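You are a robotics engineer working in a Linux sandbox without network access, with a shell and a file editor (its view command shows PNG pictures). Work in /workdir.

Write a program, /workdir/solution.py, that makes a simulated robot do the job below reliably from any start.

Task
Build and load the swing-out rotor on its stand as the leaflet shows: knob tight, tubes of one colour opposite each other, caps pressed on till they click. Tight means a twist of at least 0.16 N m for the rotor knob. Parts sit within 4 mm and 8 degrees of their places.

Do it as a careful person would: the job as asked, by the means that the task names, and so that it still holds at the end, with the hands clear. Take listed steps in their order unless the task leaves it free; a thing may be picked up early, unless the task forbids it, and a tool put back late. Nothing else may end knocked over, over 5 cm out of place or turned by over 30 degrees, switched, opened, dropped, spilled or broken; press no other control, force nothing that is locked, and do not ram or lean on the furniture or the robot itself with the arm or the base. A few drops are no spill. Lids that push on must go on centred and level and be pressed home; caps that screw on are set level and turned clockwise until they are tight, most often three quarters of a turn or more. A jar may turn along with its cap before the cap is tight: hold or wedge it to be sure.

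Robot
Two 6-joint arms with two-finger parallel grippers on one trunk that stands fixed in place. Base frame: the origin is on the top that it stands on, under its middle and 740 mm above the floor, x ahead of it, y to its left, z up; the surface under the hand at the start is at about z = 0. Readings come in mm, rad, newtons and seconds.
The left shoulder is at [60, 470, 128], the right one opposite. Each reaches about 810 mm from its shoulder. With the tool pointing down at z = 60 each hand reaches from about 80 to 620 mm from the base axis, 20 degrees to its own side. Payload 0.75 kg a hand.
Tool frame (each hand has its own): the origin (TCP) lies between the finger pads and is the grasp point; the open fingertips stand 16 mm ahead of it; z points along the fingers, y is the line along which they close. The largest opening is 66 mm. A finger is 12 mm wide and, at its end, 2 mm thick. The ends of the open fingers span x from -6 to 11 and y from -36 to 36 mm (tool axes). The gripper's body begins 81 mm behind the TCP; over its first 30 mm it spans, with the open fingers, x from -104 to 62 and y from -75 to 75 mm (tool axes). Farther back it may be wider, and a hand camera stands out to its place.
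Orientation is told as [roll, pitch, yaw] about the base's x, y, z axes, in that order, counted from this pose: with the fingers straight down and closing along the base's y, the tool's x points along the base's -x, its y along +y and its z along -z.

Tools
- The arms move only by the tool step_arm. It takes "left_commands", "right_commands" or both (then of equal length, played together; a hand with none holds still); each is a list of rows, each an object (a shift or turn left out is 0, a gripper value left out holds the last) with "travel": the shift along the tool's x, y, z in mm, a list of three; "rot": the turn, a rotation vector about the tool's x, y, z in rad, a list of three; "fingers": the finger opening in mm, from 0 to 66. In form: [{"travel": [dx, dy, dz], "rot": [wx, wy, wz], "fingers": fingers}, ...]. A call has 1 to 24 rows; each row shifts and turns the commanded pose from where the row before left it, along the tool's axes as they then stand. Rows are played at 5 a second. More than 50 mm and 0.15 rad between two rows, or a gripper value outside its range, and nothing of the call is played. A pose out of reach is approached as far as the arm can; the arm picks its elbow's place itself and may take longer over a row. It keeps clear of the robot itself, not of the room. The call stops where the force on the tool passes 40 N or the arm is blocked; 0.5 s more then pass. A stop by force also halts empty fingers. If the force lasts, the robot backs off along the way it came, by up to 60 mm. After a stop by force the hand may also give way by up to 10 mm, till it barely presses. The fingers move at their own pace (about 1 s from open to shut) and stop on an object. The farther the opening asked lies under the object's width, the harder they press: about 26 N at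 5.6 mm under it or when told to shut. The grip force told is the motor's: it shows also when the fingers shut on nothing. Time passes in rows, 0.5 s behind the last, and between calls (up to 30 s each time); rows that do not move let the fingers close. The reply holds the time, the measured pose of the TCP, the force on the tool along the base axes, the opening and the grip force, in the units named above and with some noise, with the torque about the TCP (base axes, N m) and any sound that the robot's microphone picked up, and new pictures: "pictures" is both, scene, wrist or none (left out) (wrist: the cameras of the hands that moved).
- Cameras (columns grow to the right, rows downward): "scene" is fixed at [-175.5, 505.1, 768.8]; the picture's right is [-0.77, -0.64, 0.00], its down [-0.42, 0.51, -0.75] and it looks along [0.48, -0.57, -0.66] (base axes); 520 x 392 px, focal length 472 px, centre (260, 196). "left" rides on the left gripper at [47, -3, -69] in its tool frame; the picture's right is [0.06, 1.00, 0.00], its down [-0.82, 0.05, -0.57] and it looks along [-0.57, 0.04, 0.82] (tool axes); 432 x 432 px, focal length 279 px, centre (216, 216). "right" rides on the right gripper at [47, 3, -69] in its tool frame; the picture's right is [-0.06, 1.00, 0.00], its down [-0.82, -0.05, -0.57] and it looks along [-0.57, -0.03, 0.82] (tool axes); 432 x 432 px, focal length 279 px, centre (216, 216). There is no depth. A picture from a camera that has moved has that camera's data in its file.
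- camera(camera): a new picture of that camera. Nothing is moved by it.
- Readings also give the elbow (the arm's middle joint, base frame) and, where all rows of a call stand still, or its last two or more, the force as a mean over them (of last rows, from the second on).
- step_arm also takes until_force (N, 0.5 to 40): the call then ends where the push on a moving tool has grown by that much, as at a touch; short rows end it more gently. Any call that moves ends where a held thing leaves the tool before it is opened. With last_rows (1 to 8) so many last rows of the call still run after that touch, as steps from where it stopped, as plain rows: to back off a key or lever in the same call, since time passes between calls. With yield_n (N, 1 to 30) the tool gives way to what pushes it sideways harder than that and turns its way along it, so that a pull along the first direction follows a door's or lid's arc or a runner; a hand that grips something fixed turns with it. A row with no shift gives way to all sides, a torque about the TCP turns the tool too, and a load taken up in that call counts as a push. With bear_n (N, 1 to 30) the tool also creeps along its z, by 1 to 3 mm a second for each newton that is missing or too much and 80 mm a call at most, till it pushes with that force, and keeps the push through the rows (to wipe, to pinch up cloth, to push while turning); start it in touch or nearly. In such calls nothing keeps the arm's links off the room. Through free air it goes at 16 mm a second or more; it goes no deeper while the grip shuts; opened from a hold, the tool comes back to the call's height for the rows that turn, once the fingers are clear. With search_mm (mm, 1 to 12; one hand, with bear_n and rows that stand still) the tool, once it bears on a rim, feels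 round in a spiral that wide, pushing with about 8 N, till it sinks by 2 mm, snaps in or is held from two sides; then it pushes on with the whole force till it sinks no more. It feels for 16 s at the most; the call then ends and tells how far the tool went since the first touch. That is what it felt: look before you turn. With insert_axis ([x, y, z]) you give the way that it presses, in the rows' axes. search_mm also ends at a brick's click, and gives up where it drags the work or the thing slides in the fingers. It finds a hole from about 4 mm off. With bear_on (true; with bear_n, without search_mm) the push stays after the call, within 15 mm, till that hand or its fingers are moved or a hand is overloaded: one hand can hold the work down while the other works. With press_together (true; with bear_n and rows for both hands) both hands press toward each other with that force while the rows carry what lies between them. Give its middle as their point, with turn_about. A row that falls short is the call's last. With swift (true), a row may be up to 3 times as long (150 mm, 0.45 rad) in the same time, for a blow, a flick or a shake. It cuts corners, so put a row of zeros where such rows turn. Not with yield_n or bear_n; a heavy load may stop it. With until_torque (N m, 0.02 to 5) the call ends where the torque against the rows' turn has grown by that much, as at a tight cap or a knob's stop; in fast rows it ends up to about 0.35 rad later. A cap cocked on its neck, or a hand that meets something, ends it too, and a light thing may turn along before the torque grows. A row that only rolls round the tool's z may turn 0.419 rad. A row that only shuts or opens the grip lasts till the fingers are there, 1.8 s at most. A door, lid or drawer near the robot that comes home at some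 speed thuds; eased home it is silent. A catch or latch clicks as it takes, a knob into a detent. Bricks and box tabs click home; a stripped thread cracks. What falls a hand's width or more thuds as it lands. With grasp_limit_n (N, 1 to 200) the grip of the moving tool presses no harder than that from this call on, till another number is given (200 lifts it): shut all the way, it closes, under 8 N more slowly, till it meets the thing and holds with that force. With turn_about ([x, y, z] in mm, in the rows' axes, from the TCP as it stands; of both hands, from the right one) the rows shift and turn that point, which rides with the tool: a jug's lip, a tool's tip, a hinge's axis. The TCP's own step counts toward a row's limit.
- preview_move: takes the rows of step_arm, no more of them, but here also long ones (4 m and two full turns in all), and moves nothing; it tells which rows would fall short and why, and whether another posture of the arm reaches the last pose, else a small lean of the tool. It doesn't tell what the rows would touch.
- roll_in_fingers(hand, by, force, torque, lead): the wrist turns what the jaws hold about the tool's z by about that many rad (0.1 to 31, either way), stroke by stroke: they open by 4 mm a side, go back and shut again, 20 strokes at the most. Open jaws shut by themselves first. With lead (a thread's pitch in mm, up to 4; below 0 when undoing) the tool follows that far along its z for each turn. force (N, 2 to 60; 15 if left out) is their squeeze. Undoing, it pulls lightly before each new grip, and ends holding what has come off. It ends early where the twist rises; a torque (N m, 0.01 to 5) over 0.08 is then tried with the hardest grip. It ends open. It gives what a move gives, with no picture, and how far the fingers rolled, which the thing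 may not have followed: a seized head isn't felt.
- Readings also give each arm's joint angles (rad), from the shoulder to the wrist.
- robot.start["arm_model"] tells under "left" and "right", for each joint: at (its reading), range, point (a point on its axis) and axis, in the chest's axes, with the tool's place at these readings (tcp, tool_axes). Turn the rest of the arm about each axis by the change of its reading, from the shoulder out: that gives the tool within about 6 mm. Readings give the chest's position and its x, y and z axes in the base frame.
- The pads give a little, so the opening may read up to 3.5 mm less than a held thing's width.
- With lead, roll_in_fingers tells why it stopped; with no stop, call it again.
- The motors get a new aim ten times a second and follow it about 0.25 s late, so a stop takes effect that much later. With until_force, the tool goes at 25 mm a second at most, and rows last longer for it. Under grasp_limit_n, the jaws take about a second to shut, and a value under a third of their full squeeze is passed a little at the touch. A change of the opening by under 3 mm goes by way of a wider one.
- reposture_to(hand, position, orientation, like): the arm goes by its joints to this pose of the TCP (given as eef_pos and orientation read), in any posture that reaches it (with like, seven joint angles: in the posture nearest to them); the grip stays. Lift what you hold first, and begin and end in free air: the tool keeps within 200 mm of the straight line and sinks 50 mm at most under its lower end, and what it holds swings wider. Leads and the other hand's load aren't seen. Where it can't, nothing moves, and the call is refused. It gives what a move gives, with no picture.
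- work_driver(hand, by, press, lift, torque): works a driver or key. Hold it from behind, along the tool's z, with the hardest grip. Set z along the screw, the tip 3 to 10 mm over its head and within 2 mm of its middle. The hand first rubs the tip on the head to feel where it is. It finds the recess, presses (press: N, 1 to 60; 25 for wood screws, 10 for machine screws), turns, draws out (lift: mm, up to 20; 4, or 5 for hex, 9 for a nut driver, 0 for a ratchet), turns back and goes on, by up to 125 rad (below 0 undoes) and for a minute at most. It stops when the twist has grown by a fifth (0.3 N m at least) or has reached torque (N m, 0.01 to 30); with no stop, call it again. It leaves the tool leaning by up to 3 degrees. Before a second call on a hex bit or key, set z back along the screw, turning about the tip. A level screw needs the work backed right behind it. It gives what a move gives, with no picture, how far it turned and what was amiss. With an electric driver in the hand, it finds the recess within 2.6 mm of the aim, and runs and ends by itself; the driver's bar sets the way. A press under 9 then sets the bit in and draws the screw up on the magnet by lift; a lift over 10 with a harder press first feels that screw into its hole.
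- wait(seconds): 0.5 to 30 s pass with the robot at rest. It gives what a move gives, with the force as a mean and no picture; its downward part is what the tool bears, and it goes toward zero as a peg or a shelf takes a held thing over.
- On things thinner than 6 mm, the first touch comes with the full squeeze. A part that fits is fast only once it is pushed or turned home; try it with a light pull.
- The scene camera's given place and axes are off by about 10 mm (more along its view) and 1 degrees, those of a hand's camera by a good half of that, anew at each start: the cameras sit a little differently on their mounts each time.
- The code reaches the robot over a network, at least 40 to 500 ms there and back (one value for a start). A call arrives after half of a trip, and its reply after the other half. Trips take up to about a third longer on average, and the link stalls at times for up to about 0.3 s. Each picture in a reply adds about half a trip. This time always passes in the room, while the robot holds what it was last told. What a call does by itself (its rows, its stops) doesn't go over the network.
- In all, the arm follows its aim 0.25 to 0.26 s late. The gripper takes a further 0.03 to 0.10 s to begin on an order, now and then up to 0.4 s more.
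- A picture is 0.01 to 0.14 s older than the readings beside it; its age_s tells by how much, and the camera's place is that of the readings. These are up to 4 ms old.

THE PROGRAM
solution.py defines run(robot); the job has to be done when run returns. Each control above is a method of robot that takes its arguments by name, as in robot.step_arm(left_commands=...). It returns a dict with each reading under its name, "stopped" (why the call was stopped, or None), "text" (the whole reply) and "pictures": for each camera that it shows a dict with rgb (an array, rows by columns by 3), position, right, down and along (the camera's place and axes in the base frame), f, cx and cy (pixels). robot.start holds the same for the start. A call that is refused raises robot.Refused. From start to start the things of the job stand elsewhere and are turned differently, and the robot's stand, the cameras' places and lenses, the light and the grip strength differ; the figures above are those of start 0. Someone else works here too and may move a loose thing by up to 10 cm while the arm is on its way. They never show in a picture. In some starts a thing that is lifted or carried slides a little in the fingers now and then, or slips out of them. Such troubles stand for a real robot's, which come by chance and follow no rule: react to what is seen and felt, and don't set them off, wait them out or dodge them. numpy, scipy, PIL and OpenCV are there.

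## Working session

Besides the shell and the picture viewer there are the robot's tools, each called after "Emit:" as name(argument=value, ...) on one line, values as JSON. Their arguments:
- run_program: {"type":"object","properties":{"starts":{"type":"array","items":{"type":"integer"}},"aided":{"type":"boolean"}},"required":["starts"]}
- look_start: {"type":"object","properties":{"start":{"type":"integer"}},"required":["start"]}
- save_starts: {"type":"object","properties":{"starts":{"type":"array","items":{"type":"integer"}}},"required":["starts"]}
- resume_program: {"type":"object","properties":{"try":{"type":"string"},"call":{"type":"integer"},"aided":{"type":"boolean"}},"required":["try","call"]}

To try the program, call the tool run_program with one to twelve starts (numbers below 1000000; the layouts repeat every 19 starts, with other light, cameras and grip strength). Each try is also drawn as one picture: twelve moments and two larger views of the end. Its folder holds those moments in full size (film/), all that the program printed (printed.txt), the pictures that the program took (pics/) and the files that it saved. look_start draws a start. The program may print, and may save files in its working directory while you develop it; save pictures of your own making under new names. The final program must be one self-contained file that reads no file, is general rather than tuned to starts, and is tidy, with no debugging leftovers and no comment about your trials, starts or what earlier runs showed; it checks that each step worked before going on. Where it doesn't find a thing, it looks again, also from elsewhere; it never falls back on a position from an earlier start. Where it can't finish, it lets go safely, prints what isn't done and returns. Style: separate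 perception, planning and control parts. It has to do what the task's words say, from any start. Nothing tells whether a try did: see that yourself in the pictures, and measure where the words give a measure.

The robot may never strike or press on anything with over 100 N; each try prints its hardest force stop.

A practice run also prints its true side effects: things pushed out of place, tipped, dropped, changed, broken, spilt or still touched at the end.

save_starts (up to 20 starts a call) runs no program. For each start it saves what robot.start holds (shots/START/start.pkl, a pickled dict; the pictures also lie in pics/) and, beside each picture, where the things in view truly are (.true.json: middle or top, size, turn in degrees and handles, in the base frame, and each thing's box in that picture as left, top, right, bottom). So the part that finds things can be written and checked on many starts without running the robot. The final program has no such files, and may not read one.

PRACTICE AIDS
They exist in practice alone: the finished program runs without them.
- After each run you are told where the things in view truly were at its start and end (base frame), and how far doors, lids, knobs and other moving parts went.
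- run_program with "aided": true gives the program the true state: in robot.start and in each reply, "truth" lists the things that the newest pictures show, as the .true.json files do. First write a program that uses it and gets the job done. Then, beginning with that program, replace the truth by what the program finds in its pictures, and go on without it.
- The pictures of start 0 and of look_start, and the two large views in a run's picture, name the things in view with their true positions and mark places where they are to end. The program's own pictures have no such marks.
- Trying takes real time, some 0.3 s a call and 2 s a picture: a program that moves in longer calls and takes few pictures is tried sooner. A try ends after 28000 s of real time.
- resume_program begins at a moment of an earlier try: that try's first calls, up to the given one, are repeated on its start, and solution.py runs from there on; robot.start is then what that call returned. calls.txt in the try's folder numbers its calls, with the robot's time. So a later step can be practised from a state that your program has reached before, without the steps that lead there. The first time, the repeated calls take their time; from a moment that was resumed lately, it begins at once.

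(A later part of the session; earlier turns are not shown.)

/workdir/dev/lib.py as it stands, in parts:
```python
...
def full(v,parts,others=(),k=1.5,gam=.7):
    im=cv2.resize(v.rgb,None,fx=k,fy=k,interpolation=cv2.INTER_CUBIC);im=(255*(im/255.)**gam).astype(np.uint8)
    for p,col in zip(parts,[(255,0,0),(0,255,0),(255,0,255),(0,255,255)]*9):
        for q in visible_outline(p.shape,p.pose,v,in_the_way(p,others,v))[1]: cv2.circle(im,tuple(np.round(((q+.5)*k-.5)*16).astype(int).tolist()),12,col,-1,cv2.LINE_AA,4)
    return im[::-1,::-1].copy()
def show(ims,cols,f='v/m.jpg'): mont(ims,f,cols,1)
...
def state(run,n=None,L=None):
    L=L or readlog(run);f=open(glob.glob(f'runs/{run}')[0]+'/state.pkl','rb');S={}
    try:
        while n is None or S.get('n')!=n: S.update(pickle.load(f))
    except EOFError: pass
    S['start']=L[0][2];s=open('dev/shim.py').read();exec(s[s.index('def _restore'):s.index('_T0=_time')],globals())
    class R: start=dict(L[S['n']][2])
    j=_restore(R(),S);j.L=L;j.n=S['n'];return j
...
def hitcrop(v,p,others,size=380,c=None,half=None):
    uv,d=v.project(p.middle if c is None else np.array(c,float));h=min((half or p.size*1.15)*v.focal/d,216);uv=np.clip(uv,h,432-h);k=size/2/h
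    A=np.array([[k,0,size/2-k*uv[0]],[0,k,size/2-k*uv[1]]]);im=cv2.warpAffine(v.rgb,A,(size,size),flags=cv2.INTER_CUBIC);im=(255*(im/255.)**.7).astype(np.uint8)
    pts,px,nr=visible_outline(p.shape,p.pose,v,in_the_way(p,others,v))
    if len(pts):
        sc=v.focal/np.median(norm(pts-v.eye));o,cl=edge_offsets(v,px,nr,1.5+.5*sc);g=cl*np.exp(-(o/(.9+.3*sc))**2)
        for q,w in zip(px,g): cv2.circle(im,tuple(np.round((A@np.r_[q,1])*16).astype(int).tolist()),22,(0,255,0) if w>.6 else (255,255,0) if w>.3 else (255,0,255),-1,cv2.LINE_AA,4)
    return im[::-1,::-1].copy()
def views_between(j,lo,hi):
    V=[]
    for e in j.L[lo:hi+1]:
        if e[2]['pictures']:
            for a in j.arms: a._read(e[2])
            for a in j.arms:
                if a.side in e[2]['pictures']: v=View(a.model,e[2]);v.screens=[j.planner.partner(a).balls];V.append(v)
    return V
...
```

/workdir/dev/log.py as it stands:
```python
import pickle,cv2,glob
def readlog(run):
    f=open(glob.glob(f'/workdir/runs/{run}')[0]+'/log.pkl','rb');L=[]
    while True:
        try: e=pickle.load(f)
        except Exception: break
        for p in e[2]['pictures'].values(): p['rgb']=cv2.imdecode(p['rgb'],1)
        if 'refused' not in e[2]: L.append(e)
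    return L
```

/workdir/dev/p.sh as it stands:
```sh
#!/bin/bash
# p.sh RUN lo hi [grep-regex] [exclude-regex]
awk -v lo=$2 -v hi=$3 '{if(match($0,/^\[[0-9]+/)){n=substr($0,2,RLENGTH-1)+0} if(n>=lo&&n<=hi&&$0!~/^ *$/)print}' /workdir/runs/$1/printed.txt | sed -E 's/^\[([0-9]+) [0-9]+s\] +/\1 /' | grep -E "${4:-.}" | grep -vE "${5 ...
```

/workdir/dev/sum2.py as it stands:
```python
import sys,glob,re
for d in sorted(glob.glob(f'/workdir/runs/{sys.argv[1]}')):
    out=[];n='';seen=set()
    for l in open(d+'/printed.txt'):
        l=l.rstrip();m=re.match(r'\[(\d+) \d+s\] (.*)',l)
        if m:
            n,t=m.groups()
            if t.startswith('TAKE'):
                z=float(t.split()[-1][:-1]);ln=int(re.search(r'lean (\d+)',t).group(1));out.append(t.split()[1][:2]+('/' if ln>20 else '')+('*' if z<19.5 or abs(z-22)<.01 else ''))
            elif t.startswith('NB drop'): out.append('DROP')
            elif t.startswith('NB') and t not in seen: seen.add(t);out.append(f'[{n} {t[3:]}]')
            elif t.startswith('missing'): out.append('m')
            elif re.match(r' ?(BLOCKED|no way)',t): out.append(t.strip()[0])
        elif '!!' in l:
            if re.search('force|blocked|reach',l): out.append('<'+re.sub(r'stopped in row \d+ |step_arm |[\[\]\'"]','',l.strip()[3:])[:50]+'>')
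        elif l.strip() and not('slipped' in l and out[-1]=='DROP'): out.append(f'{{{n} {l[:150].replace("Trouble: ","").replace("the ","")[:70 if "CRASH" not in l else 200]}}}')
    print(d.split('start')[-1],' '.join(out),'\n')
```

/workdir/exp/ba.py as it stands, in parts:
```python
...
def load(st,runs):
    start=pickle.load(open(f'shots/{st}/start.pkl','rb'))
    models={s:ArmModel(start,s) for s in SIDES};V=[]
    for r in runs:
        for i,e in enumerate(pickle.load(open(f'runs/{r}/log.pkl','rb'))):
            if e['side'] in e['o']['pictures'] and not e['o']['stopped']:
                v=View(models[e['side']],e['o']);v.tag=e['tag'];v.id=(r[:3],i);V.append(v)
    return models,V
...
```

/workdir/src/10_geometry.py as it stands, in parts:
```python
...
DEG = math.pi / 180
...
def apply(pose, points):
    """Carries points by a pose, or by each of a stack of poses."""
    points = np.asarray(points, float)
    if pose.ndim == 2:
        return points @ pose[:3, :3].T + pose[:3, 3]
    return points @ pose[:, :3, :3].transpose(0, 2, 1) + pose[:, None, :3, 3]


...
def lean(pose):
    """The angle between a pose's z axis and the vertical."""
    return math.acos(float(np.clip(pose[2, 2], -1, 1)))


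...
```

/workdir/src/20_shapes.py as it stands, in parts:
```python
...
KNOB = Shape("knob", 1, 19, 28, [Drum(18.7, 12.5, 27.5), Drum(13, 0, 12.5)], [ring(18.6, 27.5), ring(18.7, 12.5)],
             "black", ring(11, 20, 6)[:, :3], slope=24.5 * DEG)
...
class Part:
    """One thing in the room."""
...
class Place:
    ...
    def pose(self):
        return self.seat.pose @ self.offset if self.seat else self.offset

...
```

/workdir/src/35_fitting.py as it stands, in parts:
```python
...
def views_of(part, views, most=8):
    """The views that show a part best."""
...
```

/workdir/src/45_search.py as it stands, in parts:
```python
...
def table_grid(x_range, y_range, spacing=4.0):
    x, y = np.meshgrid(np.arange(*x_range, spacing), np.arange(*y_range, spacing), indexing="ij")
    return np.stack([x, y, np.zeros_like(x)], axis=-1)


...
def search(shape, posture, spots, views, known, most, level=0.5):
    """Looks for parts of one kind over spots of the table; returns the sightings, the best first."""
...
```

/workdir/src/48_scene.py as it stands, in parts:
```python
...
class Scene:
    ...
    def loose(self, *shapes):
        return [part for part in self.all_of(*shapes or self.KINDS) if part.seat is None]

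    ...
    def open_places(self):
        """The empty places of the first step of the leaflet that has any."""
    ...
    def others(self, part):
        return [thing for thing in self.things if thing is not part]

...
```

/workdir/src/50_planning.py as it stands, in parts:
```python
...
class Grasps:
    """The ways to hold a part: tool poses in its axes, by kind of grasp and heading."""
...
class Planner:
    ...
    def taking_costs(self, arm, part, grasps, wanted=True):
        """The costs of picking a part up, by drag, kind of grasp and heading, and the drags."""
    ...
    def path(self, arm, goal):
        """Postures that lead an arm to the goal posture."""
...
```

```bash
cd /workdir; python dev/sum2.py '020*'; grep -c SURPRISE runs/020*/printed.txt
```

```text
67 bu* bu* ro B co kn DROP kn* {276 knob is not where it was} kn* kn bu bu bu bu DROP ad ad ad ad DROP ad re bl DROP [915 ok blu[385,63,9]t88] bl re DROP re [1035 lined up badly (4.0 -0.4 -19.6)] DROP [1122 ok red[332,148,9]t88] re/ re {1175 GIVE UP blue tube cannot be taken to its place} {1175 Not done: 1 x blue tube not in place; 4 x cap not in place} {1175 real 1727 cpu 332 MB 298} 

68 bu* bu* ro co kn DROP [260 ok kno[113,-9,14]t180] kn/* kn/* {286 knob is not where it was} [363 ok kno[159,189,19]t90] kn/* {384 knob did not stay where it was put} m [475 MISS kno[92,-160,19]t90] kn {483 fingers missed knob} [563 MISS kno[91,-160,18]t90] kn {584 knob slipped out of fingers} [668 MISS kno[503,-178,14]t180] kn {676 fingers missed knob} kn {760 knob is not where it was} kn {841 knob is not where it was} bu bu DROP [1034 ok buc[330,-4,19]t90] bu/* bu DROP [1145 ok buc[194,-185,19]t90] bu bu/ bu DROP m [1299 ok buc[254,-327,19]t90] bu/* bu/ ad DROP [1438 ok ada[160,-471,15]t90] ad ad DROP [1557 ok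 ada[363,-301,14]t90] ad/* ad/ ad {1630 GIVE UP adapter cannot be taken to its place} {1630 Not done: 1 x adapter not in place; 2 x blue tube not in place; 2 x re} {1630 real 2638 cpu 737 MB 505} 

69 bu* ca* {105 cap is not where it was} kn* ro co kn bu DROP bu bu bu bu ad ad ad ad re DROP [700 ok red[336,93,9]t88] re bl re/* bl re/ ca ca ca ca {944 The rotor is built and loaded.} {944 real 1511 cpu 304 MB 311} 

70 bu* kn* DROP [191 ok kno[221,-180,18]t63] co* ro co kn/* kn DROP kn {374 knob is not where it was} kn bu bu DROP bu bu DROP bu bu ad ad ad ad DROP ad bl DROP re DROP [1168 ok red[64,-102,9]t88] re/ re DROP re bl ca ca DROP ca/* ca/ ca ca {1563 The rotor is built and loaded.} {1563 real 2140 cpu 434 MB 303} 

71 ad* ad* ad* DROP ad* ca* co* ro {282 rotor slipped out of fingers} ro B co DROP [490 ok col[344,-102,129]t90] co/* co DROP co kn* kn DROP kn* kn bu bu bu bu ad ad {953 adapter slipped out of fingers} ad DROP [1124 ok ada[380,-177,14]t90] ad ad ca* ad/* ad/ {1220 adapter points another way} ad/ re bl bl re DROP [1417 ok red[335,-58,103]t86] re/* re/ ca ca DROP ca DROP ca ca ca ca ca {1788 Not done: cap not fastened} {1788 real 2530 cpu 511 MB 496} 

72 bu* bu* DROP bu* ro co kn bu bu DROP [428 ok buc[333,-73,19]t90] bu/* bu/* bu bu/ bu ad ad DROP [668 ok ada[333,-197,50]t180] ad/* ad/ ad ad re bl DROP [887 ok blu[172,54,9]t88] bl/ bl re ca ca ca ca {1074 The rotor is built and loaded.} {1074 real 1685 cpu 358 MB 311} 

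73 ad* DROP ad* DROP ad* ad* ca* kn* ro* ro co kn bu bu bu bu DROP [646 ok buc[93,-204,19]t90] bu/* bu/ ad ad ad ad DROP ad re re DROP bl bl DROP [1118 ok blu[332,-12,9]t88] re DROP re {1233 GIVE UP blue tube cannot be taken to its place} {1233 Not done: 1 x blue tube not in place; 4 x cap not in place} {1233 real 1735 cpu 336 MB 301} 

74 kn* ro DROP ro co kn DROP m [348 ok kno[473,-159,19]t90] bu* DROP [439 ok buc[309,-404,19]t90] bu* DROP {531 GIVE UP knob cannot be taken to its place} {531 Not done: 1 x knob not in place; 4 x bucket not in place; 4 x adapter } {531 real 1084 cpu 297 MB 527} 

runs/020_start67/printed.txt:6
runs/020_start68/printed.txt:4
runs/020_start69/printed.txt:4
runs/020_start70/printed.txt:3
runs/020_start71/printed.txt:3
runs/020_start72/printed.txt:3
runs/020_start73/printed.txt:2
runs/020_start74/printed.txt:3
```

```bash
cd /workdir; export OMP_NUM_THREADS=1; cat dev/mc.py; cat > dev/plan.py <<'E'
exec(open('/workdir/dev/lib.py').read())
def plan_view(j,c=None,half=170,size=400,extra=()):
    c=j.scene.stand.foot if c is None else c;im=np.full((size,size,3),235,np.uint8);k=size/2/half
    P=lambda q:np.round(np.c_[-(q[:,1]-c[1]),-(q[:,0]-c[0])]*k+size/2).astype(np.int32)
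    S=[(apply(p.pose,s.corners),p) for p in j.scene.things for s in p.shape.solids if p.shape.radius<1000]
    for q,p in sorted(S,key=lambda e:e[0][:,2].max()):
        col=dict(yellow=(200,180,30),red=(220,60,60),blue=(60,90,220),dark=(70,70,70),black=(30,30,30),milky=(180,220,220)).get(p.shape.colour,(170,170,170))
        o=im.copy();cv2.fillConvexPoly(o,cv2.convexHull(P(q)),col);im=cv2.addWeighted(im,.4,o,.6,0)
    for q in extra: cv2.polylines(im,[P(np.array(q))],False,(255,0,255),2)
    return im
E
cat > /tmp/t.py <<'E'
exec(open('/workdir/dev/plan.py').read())
I=[]
for st,n in ((67,1174),(73,1232),(74,530),(68,1629)):
    j=state(f'020_start{st}',n);p=[p for p in j.scene.loose(*[q.shape for q in j.scene.open_places()]) if p.posture=='lying'][0];G=Grasps(p)
    print(st,p.shape.name,p.middle,p.pose[:3,2],p.perched,[j.planner.taking_costs(a,p,G)[0].min() for a in j.arms]);I.append(plan_view(j,p.middle,size=300))
show(I,4)
E
python /tmp/t.py
```

```text
exec(open('/workdir/dev/dryplan.py').read().split("def dry(")[0])
def stage(j,shape,rng):
    """mount everything before `shape`; return a loose part of that shape"""
    S=j.scene
    while True:
        pl=S.open_places();shapes={p.shape for p in pl}
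        if shape in shapes and (len([p for p in pl if p.shape is shape])==1 or rng.random()<1/len(pl)): break
        p=max([p for p in pl if not(p.shape is shape and len(S.loose(shape))==1)],key=lambda p:p.pose[0,3]+p.pose[1,3]);q=(S.loose(p.shape) or [None])[0]
        if q is None: q=Part(p.shape,p.pose);S.things.append(q)
        q.pose=p.pose;q.seat=p.seat;q.fastened=True
    for q in S.loose():
        if norm((q.foot-S.stand.foot)[:2])<125 and q.shape is not ROTOR: q.pose=j.planner.resting_places(q)[0].pose
    return S.loose(shape)[0]
def drop(j,part,rng,posture):
    S=j.scene;sh=part.shape;sk=np.vstack([skin(sh)]+[s.corners for s in sh.solids[:1]])
    def free(p): return min(t.distance(apply(p,sk)).min() for t in S.things if t is not part)>0.3 and all(t.shape.size>200 if 0 else Part(sh,p).distance(apply(t.pose,skin(t.shape))).min()>0 for t in S.all_of(STAND,*S.KINDS) if t is not part)
    while True:
        c=part.foot+rng.random()*(S.stand.foot-part.foot)+rng.normal(0,50,3);c[2]=0;yaw=rng.uniform(0,6.3)
        p=shift(*c)@turn('z',yaw)@(sh.lying_pose@turn('z',rng.uniform(-.6,.6)) if posture=='lying' else shift(z=sh.height)@turn('y',math.pi))
        if free(p): break
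    if posture=='lying' and sh not in (BUCKET,KNOB):
        d=turn('z',yaw)[:3,1]*rng.choice([-1,1])
        for _ in range(int(rng.exponential(100))):
            if not free(shift(*d)@p) or p[0,3]<0: break
            p=shift(*d)@p
    part.pose=p
def trial(a):
    run,name,posture,seed=a;rng=np.random.default_rng(seed);j=JOB(run);P=j.planner;sh=SH[name];T=time.time()
    part=stage(j,sh,rng);drop(j,part,rng,posture);p0=part.middle.round().astype(int);ax=round(bearing(part.pose[:,2])/DEG)
    touch=[t.shape.name for t in j.scene.things if t is not part and t.distance(apply(part.pose,skin(sh))).min()<4]
    for arm in j.arms: arm.joints=arm.model.chain.solve(station_pose(*PARKING[arm.side]));arm.opening=66
    out=[]
    for k in range(12):
        try: w=P.next_transfer(j.scene.open_places())
        except NoWay as e:
            G=Grasps(part);out.append('FAIL take='+str([round(P.taking_costs(arm,part,G)[0].min(),1) for arm in j.arms]));break
        a=w.arm;h=P.partner(a);n=[]
        if PATHS and w.part is part:
            q=P.lookout(w)
            def go(arm,q):
                try: P.path(arm,q)
                except NoWay: n.append('X')
                arm.joints=q
            go(h,q if q is not None else h.model.chain.solve(station_pose(*PARKING[h.side])));S=a.model.chain.solve
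            go(a,S(w.drag@w.part.pose@w.grasp@shift(z=-60)));a.joints=S(shift(z=lift_for(w.part))@w.drag@w.part.pose@w.grasp);a.load=w.part;a.hold=inverse(w.grasp);a.opening=HANDLING[w.part.shape].width
            go(a,S(shift(z=w.hover)@w.goal@w.grasp));a.load=None;a.opening=66;a.joints=S(w.goal@w.grasp@shift(z=-60))
        W=lambda p:round(math.acos(np.clip(-(p@w.grasp)[2,2],-1,1))/DEG)
        out.append(f"{w.part.shape.name[:2]}{'*' if w.place.seat is None else ''}" if w.part is not part else f"[{'M' if w.place.seat and not w.place.stopover else Part(sh,w.goal).posture[0]}{a.side[0].upper()} {w.cost:.1f} W{W(part.pose)}>{W(w.goal)} d{norm(w.drag[:3,3]):.0f} s{abs((part.pose@w.grasp)[2,1]):.1f}{''.join(n)}]")
        w.part.pose=w.goal;w.part.seat=None if w.place.stopover else w.place.seat;w.part.fastened=True
        if sh is KNOB and w.part is part and part.posture=='lying': part.pose=shift(*part.middle*[1,1,0])@turn('z',bearing(part.pose[:,2]))@sh.lying_pose
        if part.seat: break
    print(run[-2:],seed,name,posture,p0[:2],ax,touch,' '.join(out),f'{time.time()-T:.0f}s',flush=True)
    return j,part
def JOB(run):
    f=f'/tmp/job_{run}.pkl'
    if not os.path.exists(f):
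        L=readlog(run);n=first_stock(run);pickle.dump([(None,None,e[2]) if i in(0,n) else None for i,e in enumerate(L[:n+1])],open(f+str(os.getpid()),'wb'));os.rename(f+str(os.getpid()),f)
    return state(run,first_stock(run),pickle.load(open(f,'rb')))
PATHS=int(os.environ.get('PATHS',0))
if __name__=='__main__':
    from multiprocessing import Pool
    runs=[os.path.basename(d) for d in sorted(glob.glob('runs/018*'))]
    lo,hi=map(int,sys.argv[1:3])
    def t(a): trial(a)
    Pool(2).map(t,[(runs[s%10],*x.replace('_',' ').split(':'),s) for x in sys.argv[3:] for s in range(lo,hi)],1)
67 blue tube [380.91  65.37   9.09] [ 0.99 -0.16  0.03] False [np.float64(inf), np.float64(inf)]
73 blue tube [333.   -14.17   7.23] [0.97 0.23 0.08] False [np.float64(inf), np.float64(inf)]
74 knob [ 480.05 -150.87   18.99] [-0.38 -0.93 -0.  ] True [np.float64(inf), np.float64(inf)]
68 adapter [ 159.51 -471.26   13.71] [-0.38 -0.93  0.02] False [np.float64(inf), np.float64(inf)]
```

View /workdir/v/m.jpg

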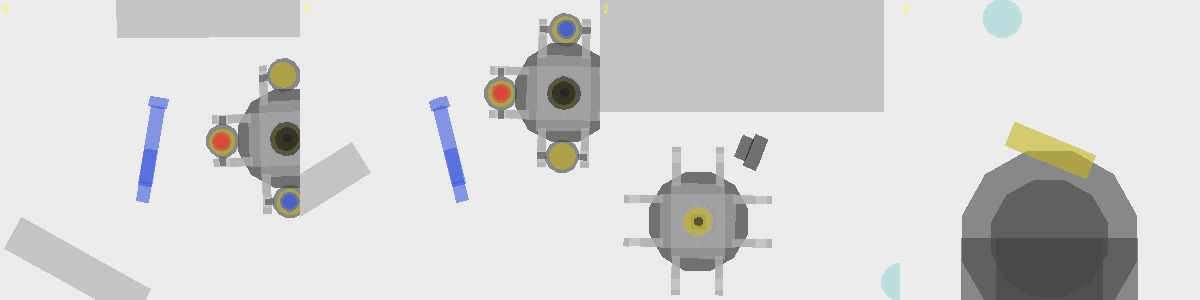

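```bash
cd /workdir; export OMP_NUM_THREADS=1; grep -h SURPRISE runs/020*/printed.txt | cut -d' ' -f1,4- | tr '\n' ';'; echo; W=170 dev/p.sh 020_start67 250 278; W=170 dev/p.sh 020_start69 100 106;  W=170 dev/p.sh 020_start70 365 376; W=170 dev/p.sh 020_start68 258 288; W=170 dev/p.sh 020_start68 360 388;  W=170 dev/p.sh 020_start71 1660 1790 'TAKE|SETTLE|press|heard|!!|skew|SKEW'
```

```text
[37 left 7.43 False False;[80 left 7.44 False False;[153 left 13.33 False False;[158 left 8.04 True False;[528 left 7.06 False False;[870 left 8.18 False False;[130 left 7.31 False True;[141 left 13.15 False False;[214 left 7.12 False False;[1465 left 7.09 False False;[211 left 7.03 False True;[213 left 14.75 False True;[218 left 12.41 False True;[262 left 10.12 False False;[99 left 8.77 False False;[219 right 14.47 False True;[1562 left 7.11 False False;[371 left 7.15 False True;[393 left 10.53 False False;[1428 left 7.95 False True;[219 left 7.67 False True;[222 left 7.77 False True;[230 left 15.65 False False;[373 right 9.47 False True;[567 left 8.42 False False;[199 right 15.17 False True;[201 right 13.96 True True;[212 right 8.17 False False;
272 seat rotor (0.2 0.3 -0.1 0.0 -0.0 -0.0) 0.81 1900
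272 seat rotor (0.0 0.0 -0.0 0.0 -0.0 -0.0) 0.81 1721
272 seat collar (0.2 0.0 -0.1 -0.0 -0.0 -0.0) 0.87 301
272 SETTLE knob (0.0 0.5 -0.9) 0.33 0.35 372
272 STOCK [('adapter', 229, -238, 50, 0), ('adapter', 290, -282, 50, 0), ('adapter', 219, -96, 50, 0), ('adapter', 277, -376, 49, 0), ('bucket', 378, -259, 45, 0), ('buck
272 route knob 15.63 1
272 TAKE knob (455.9 -196.0 13.3) lean 0 right tilt 10 cost 1.46 to (138.0 -32.0 0.0)
276 refit (-2.5 -0.6 -0.0 -0.0 -0.0 -0.0) 0.19 45
276 others [('knob', (0.19), 45)]
Trouble: the knob is not where it was
101 PUT (0.1 0.2 0.5 -0.0 0.0 -0.9) 0.80
101 TAKE cap (482.4 -160.1 27.1) lean 0 right tilt 0 cost 1.20 to (498.0 -464.0 0.0)
105 refit (-10.0 -9.5 0.0 0.0 0.0 -0.0) 0.25 69
105 others [('cap', (0.25), 69)]
Trouble: the cap is not where it was
370 seat rotor (0.1 -0.3 -0.2 0.0 -0.0 -0.1) 0.81 1744
370 seat rotor (0.0 0.0 -0.1 0.0 -0.0 -0.0) 0.80 1775
370 seat collar (-0.1 -0.0 -0.0 -0.0 -0.0 -0.0) 0.85 321
370 SETTLE knob (-0.2 -0.1 -0.1) 0.73 0.35 370
370 STOCK [('adapter', 461, -319, 49, 0), ('adapter', 266, -299, 50, 0), ('adapter', 564, -547, 49, 0), ('adapter', 343, -469, 50, 0), ('bucket', 119, -139, 45, 0), ('buc
370 TAKE knob (55.2 -221.7 13.6) lean 0 right tilt 0 cost 1.20 to (397.5 -190.6 125.4)
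374 refit (6.8 -3.6 -0.0 -0.0 0.0 -0.0) 0.23 44
374 others [('knob', (0.23), 44)]
Trouble: the knob is not where it was
260 seat rotor (0.0 0.2 0.2 -0.0 -0.0 0.0) 0.82 1893
260 seat rotor (-0.0 -0.0 0.0 0.0 -0.0 -0.0) 0.82 1800
260 seat collar (-0.1 0.2 -0.3 -0.0 -0.0 -0.0) 0.86 319
260 SETTLE knob (-0.7 -0.9 0.6) 1.10 0.37 369
260 STOCK [('adapter', 403, -346, 50, 0), ('adapter', 388, -446, 49, 0), ('adapter', 208, -439, 49, 0), ('adapter', 628, -381, 49, 0), ('bucket', 493, -424, 46, 0), ('buc
260 NB ok kno[113,-9,14]t180
260 route knob 80.95 47
260 TAKE knob (106.9 -9.8 14.9) lean 180 left tilt 140 cost 5.88 to (140.5 164.4 19.0)
264 refit (-0.5 -0.3 0.0 0.0 0.0 0.0) 0.77 45
267 at grasp (0.2 0.0 -0.0 0.0 0.1 0.0)
268 closed 35.70 32.90 (-0.0 -0.3 0.0 0.1 -0.0 0.0)
273 held (-0.7 -0.3 0.3 -0.1 1.1 -0.1) 0.79 58 35.80
274 moved 55.00 (-0.5 -0.4 -1.1 -0.2 0.1 -0.2) F [0.2, -0.4, 1.5]
275 moved 37.00 (-0.0 -0.2 -0.2 -0.3 -0.1 -0.2) F [-1.3, -1.7, 2.6]
276 moved 17.50 (0.5 0.3 1.3 -0.4 -0.4 -0.2) F [-1.7, -0.9, 4.7]
281 PUT (0.9 3.3 -0.3 0.1 -0.3 6.4) 0.51
281 route knob 39.20 46
281 TAKE knob (154.4 172.8 18.8) lean 90 left tilt 90 cost 1.36 to (55.0 212.1 19.0)
286 refit (-2.8 8.9 0.4 0.0 -0.1 0.2) 0.39 49
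286 others [('knob', (0.45), 92)]
Trouble: the knob is not where it was
363 seat rotor (-0.0 0.2 0.2 -0.0 -0.0 -0.0) 0.83 1893
363 STOCK [('adapter', 403, -346, 49, 0), ('adapter', 388, -446, 50, 0), ('adapter', 208, -439, 49, 0), ('adapter', 628, -381, 49, 0), ('bucket', 493, -424, 46, 0), ('buc
363 NB ok kno[159,189,19]t90
363 route knob 41.70 32
363 TAKE knob (149.2 189.5 19.2) lean 89 left tilt 110 cost 2.11 to (86.1 -129.0 19.0)
367 refit (-0.4 -1.5 0.1 0.8 -3.0 1.3) 0.79 42
370 at grasp (-0.0 -0.3 -0.5 0.1 -0.1 -0.0)
371 closed 36.10 33.70 (0.5 0.2 -0.7 -0.1 -0.3 0.4)
376 held (-0.6 0.3 -0.0 0.1 3.5 0.3) 0.80 42 36.10
377 moved 55.00 (-0.9 -0.1 -1.0 -0.1 -0.2 -0.4) F [1.2, -14.8, -0.8]
378 moved 37.00 (0.5 0.7 -3.7 0.7 0.1 -0.1) F [0.2, -2.7, 2.1]
379 moved 17.50 (-0.2 -0.7 1.6 0.2 0.5 0.2) F [1.1, -5.6, 10.9]
384 PUT (-1.8 -4.8 -0.9 0.5 -0.8 -1.7) 0.28
384 TROUBLE the knob did not stay where it was put
Trouble: the knob did not stay where it was put
1677 SETTLE cap (0.2 -0.2 -0.1) 1.00 0.40 516
1677 SETTLE cap (-0.1 -0.4 0.5) 2.61 0.40 562
1677 SETTLE cap (0.4 -0.1 1.9) 0.24 0.84 553
1677 TAKE cap (419.5 -86.8 130.7) lean 0 right tilt 10 cost 1.28 to (419.1 -86.7 101.4)
  !! 1685 step_arm ['heard: snap']
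1686 press 12 (0.1 0.1 82.6) [1.3, 1.6, 17.8]
1687 press 17 (-0.6 0.3 75.1) [1.7, 0.8, 19.6]
1688 press 22 (-1.8 -0.7 63.2) [1.8, 1.9, 23.6]
1694 SETTLE cap (-0.2 -0.2 0.9) 0.33 0.80 149
1694 TAKE cap (418.2 -85.7 130.0) lean 0 right tilt 10 cost 1.28 to (418.4 -85.5 101.5)
1703 press 12 (0.1 -0.3 81.5) [-2.0, -3.3, 16.9]
1704 press 17 (0.0 -0.0 81.3) [-1.9, -1.9, 25.7]
1705 press 22 (-0.1 -0.1 80.6) [-4.3, -7.0, 27.7]
1711 SETTLE cap (-0.2 -0.2 0.9) 0.31 0.82 149
1711 TAKE cap (418.2 -85.6 129.7) lean 0 right tilt 10 cost 1.28 to (418.4 -85.4 101.4)
1720 press 12 (-0.4 0.3 81.8) [1.2, 0.2, 20.8]
1721 press 17 (-0.3 0.5 81.6) [-3.2, -2.8, 24.7]
1722 press 22 (-0.2 0.6 81.1) [-1.1, -0.8, 30.6]
1728 SETTLE cap (-0.3 -0.4 1.0) 0.37 0.81 148
1728 TAKE cap (253.5 -279.6 26.8) lean 0 right tilt 0 cost 1.17 to (274.5 -91.8 101.8)
  !! 1748 step_arm ['heard: snap']
1748 press 12 (0.4 -0.0 80.9) [-0.3, -1.5, 15.7]
1749 skew 1.29
1755 SETTLE cap (-0.5 0.5 0.3) 0.26 0.81 146
1755 TAKE cap (101.1 -78.9 27.7) lean 0 right tilt 0 cost 1.14 to (349.5 -160.7 101.9)
  !! 1773 step_arm ['heard: snap']
1775 skew 0.78
1780 SETTLE cap (-0.6 -0.2 0.3) 0.52 0.75 129
1788 SETTLE bucket (-0.1 0.0 -0.8) 0.05 0.69 214
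1788 SETTLE bucket (-0.1 0.4 0.8) 0.32 0.68 262
1788 SETTLE bucket (-0.5 -0.2 0.3) 1.15 0.59 204
1788 SETTLE bucket (-0.7 -0.2 -1.5) 1.06 0.65 187
1788 SETTLE cap (-0.2 0.1 0.3) 0.19 0.85 252
1788 SETTLE cap (-0.4 0.1 0.5) 0.25 0.83 240
1788 SETTLE rotor (-0.2 -0.5 0.1) 0.18 0.79 669
1788 SETTLE knob (0.2 0.0 -0.4) 0.16 0.88 188
1788 SETTLE cap (-0.2 0.0 0.5) 0.24 0.79 261
1788 SETTLE cap (-0.0 -0.7 0.8) 0.31 0.82 254
1788 SKEW 0.68
```

```bash
cd /workdir; export OMP_NUM_THREADS=1; cat > /tmp/t.py <<'E'
exec(open('/workdir/dev/plan.py').read())
f='exp/knob.pkl'
if not os.path.exists(f):
  C=[]
  for run,ns in (('020_start68',(79,260,363,475,563,668,756)),('020_start70',(191,370)),('020_start74',(79,348)),('020_start67',(272,)),('019_start64',(211,))):
    L=readlog(run)
    for n in ns:
        j=state(run,n,L);V=views_between(j,n-77,n);T=[t for e in L[n-77:n] for t in e[2].get('truth') or [] if t['name']=='rotor knob'][-1]
        p=j.scene.loose(KNOB)[0];C.append((run,n,T,p.pose,views_of(p,V,14),[(o.shape.name,o.pose) for o in j.scene.others(p) if o.shape.name in SH]))
  pickle.dump(C,open(f,'wb'))
C=pickle.load(open(f,'rb'));I=[]
for run,n,T,pose,V,O in C:
    O=[Part(SH[k],p) for k,p in O];c=np.array(T['centre']);spots=table_grid((c[0]-40,c[0]+40),(c[1]-40,c[1]+40)).reshape(-1,3);out=[]
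    for po in ('upright','inverted','lying','tumbled'):
        S=search(KNOB,po,spots,V,O,2)
        if S: out.append(f'{po[:3]} {S[0].support:.2f} {S[0].merit:.2f} t{lean(S[0].part.pose)/DEG:.0f}')
    print(run,n,T['tilt'],*out);I.append(hitcrop(V[0],Part(KNOB,pose),O,170,half=36))
show(I,7)
E
python /tmp/t.py
```

```text
Traceback (most recent call last):
  File "/tmp/t.py", line 9, in <module>
    p=j.scene.loose(KNOB)[0];C.append((run,n,T,p.pose,views_of(p,V,14),[(o.shape.name,o.pose) for o in j.scene.others(p) if o.shape.name in SH]))
      ~~~~~~~~~~~~~~~~~~~^^^
IndexError: list index out of range
```

View /workdir/v/m.jpg

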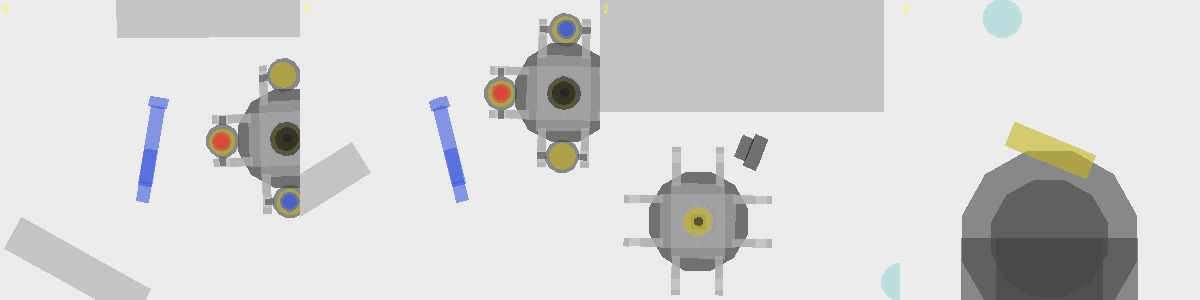

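```bash
cd /workdir; export OMP_NUM_THREADS=1; sed -i 's/p=j.scene.loose(KNOB)\[0\];/p=j.scene.all_of(KNOB)[0];print(run,n,p.middle,bool(p.seat));/' /tmp/t.py; python /tmp/t.py
```

```text
020_start68 79 [158.02  61.9   13.45] False
020_start68 260 [106.86  -9.84  14.9 ] False
020_start68 363 [149.2  189.47  19.17] False
020_start68 475 [  85.55 -161.72   14.03] False
020_start68 563 [  84.69 -162.33   13.84] False
020_start68 668 [ 392.32 -137.4   139.87] True
020_start68 756 [ 394.45 -142.6   138.95] True
020_start70 191 [ 221.45 -181.33   17.99] False
020_start70 370 [  55.23 -221.66   13.56] False
020_start74 79 [302.9  -95.71  13.18] False
020_start74 348 [ 479.58 -151.01   19.59] False
020_start67 272 [ 455.91 -196.05   13.32] False
019_start64 211 [ 600.73 -430.69   17.67] False
020_start68 79 0 upr 0.76 0.70 t0 inv 0.50 0.45 t180 lyi 0.51 0.46 t65 tum 0.71 0.65 t174
020_start68 260 180 upr 0.51 0.32 t0 inv 0.80 0.55 t180 lyi 0.51 0.34 t67 tum 0.77 0.52 t179
020_start68 363 90 upr 0.55 0.46 t0 inv 0.51 0.41 t180 lyi 0.52 0.42 t66 tum 0.49 0.43 t174
020_start68 475 90 upr 0.55 0.36 t0 inv 0.51 0.32 t180 lyi 0.53 0.45 t68 tum 0.79 0.63 t88
020_start68 563 90 upr 0.57 0.36 t0 inv 0.53 0.30 t180 lyi 0.56 0.45 t66 tum 0.83 0.64 t89
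020_start68 668 180 upr 0.53 0.47 t0 inv 0.79 0.70 t180 lyi 0.51 0.45 t65 tum 0.76 0.66 t177
020_start68 756 180 upr 0.56 0.46 t0 inv 0.75 0.67 t180 lyi 0.46 0.41 t66 tum 0.73 0.63 t175
020_start70 191 63 upr 0.48 0.39 t0 inv 0.41 0.35 t180 lyi 0.75 0.70 t63
020_start70 370 0 upr 0.77 0.69 t0 inv 0.50 0.44 t180 lyi 0.58 0.52 t65 tum 0.59 0.53 t147
020_start74 79 0 upr 0.87 0.80 t0 inv 0.49 0.46 t180 lyi 0.50 0.46 t64 tum 0.81 0.75 t180
020_start74 348 90 upr 0.52 0.44 t0 inv 0.52 0.38 t180 lyi 0.54 0.43 t65 tum 0.59 0.46 t150
020_start67 272 0 upr 0.83 0.76 t0 inv 0.43 0.40 t180 lyi 0.57 0.52 t65 tum 0.62 0.56 t159
019_start64 211 90 upr 0.53 0.48 t0 inv 0.48 0.43 t180 lyi 0.67 0.59 t66 tum 0.60 0.54 t139
```

```bash
cd /workdir; export OMP_NUM_THREADS=1; cat > /tmp/t2.py <<'E'
import re,glob,collections
D=collections.defaultdict(list)
for d in sorted(glob.glob('runs/020*')+glob.glob('runs/019*')+glob.glob('runs/018*')):
    T=open(d+'/printed.txt').read();stock=set(re.findall(r'\[(\d+) \d+s\] (?:STOCK|missing)',T));stock|={str(int(s)-k) for s in stock for k in (8,9,10)}
    for n,sh,s,e in re.findall(r'\[(\d+) \d+s\]  SETTLE ([a-z ]+) \(.*?\) \S+ (\S+) (\d+)',T): D[sh,n in stock].append(float(s))
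import numpy as np
for k in sorted(D): print(k,*[f'{b:.2f}:{h}'[1:] for h,b in zip(*np.histogram(D[k],np.arange(.3,1,.04))) if h])
E
python /tmp/t2.py;  W=170 dev/p.sh 020_start68 660 680 'SETTLE|refit|closed'; grep -h -A4 'TAKE.*tube.*lean [89]' runs/020*/printed.txt | grep -E 'TAKE|closed' | cut -c1-100 | paste - -
```

```text
('adapter', False) .70:1 .74:1 .78:4 .82:14 .86:30 .90:32 .94:2
('adapter', True) .30:17 .34:17 .38:3 .86:2
('blue tube', False) .66:1 .78:9 .82:21 .86:4
('blue tube', True) .30:15 .34:22 .38:26 .42:2 .74:1
('bucket', False) .50:3 .54:5 .58:24 .62:13 .66:8 .70:11 .74:28 .78:35 .82:17 .86:1
('bucket', True) .30:4 .34:28 .38:38 .42:3 .74:1
('cap', False) .42:2 .50:1 .54:3 .58:3 .62:3 .66:3 .70:10 .74:32 .78:27 .82:24 .86:2
('cap', True) .30:7 .34:13 .38:26 .42:3 .82:1
('collar', False) .78:2 .82:6 .86:15 .90:4
('collar', True) .34:1 .38:4 .42:4
('knob', False) .74:2 .78:13 .82:14 .86:7
('knob', True) .30:1 .34:33 .38:18
('red tube', False) .74:4 .78:14 .82:16 .86:5
('red tube', True) .30:7 .34:16 .38:6 .78:1
('rotor', False) .62:1 .70:3 .74:14 .78:12 .82:7 .86:1
('rotor', True) .34:1 .82:2
672 refit (2.1 -4.6 -0.9 2.3 -0.6 -0.0) 0.60 44
676 closed 0.10 25.00 (-0.3 -0.3 -0.5 0.1 -0.0 0.0)
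[1122 1648s] TAKE red tube (328.0 148.0 9.0) lean 88 left tilt 50 cost 4.06 to (467.3 -86.1 29.7)	[1130 1661s]  closed 19.80 26.10 (1.3 3.2 1.0 -0.1 0.3 0.4)
[748 1228s] TAKE red tube (335.6 98.1 9.0) lean 88 left tilt 100 cost 4.82 to (23.6 214.4 10.5)	[757 1238s]  closed 15.00 20.60 (-0.3 -0.0 0.7 -0.3 -0.0 0.0)
[794 1283s] TAKE red tube (62.8 169.0 10.8) lean 88 right tilt 40 cost 4.06 to (395.3 -207.5 29.8)	[802 1291s]  closed 20.00 20.90 (2.7 2.1 0.8 -0.2 0.3 -0.6)
[1168 1679s] TAKE red tube (63.5 -102.4 9.7) lean 89 right tilt 50 cost 4.18 to (394.8 -119.8 29.6)	[1177 1691s]  closed 20.10 32.70 (-0.6 0.6 -0.8 0.4 -0.2 0.0)
[1417 2089s] TAKE red tube (334.2 -56.8 101.9) lean 84 left tilt 80 cost 4.26 to (380.4 242.4 10.5)	[1425 2102s]  closed 19.70 25.20 (0.8 -0.2 -1.2 0.1 -0.3 0.3)
[1437 2116s] TAKE red tube (337.2 199.1 10.6) lean 90 right tilt 50 cost 4.41 to (349.6 -161.5 29.5)	[1446 2124s]  closed 19.80 24.60 (1.7 -0.6 0.5 0.1 -0.1 0.2)
[887 1428s] TAKE blue tube (172.7 56.3 9.4) lean 88 left tilt 50 cost 4.24 to (328.1 -140.9 29.8)	[895 1441s]  closed 20.00 32.30 (1.4 -0.7 -0.2 -0.1 0.2 0.4)
```

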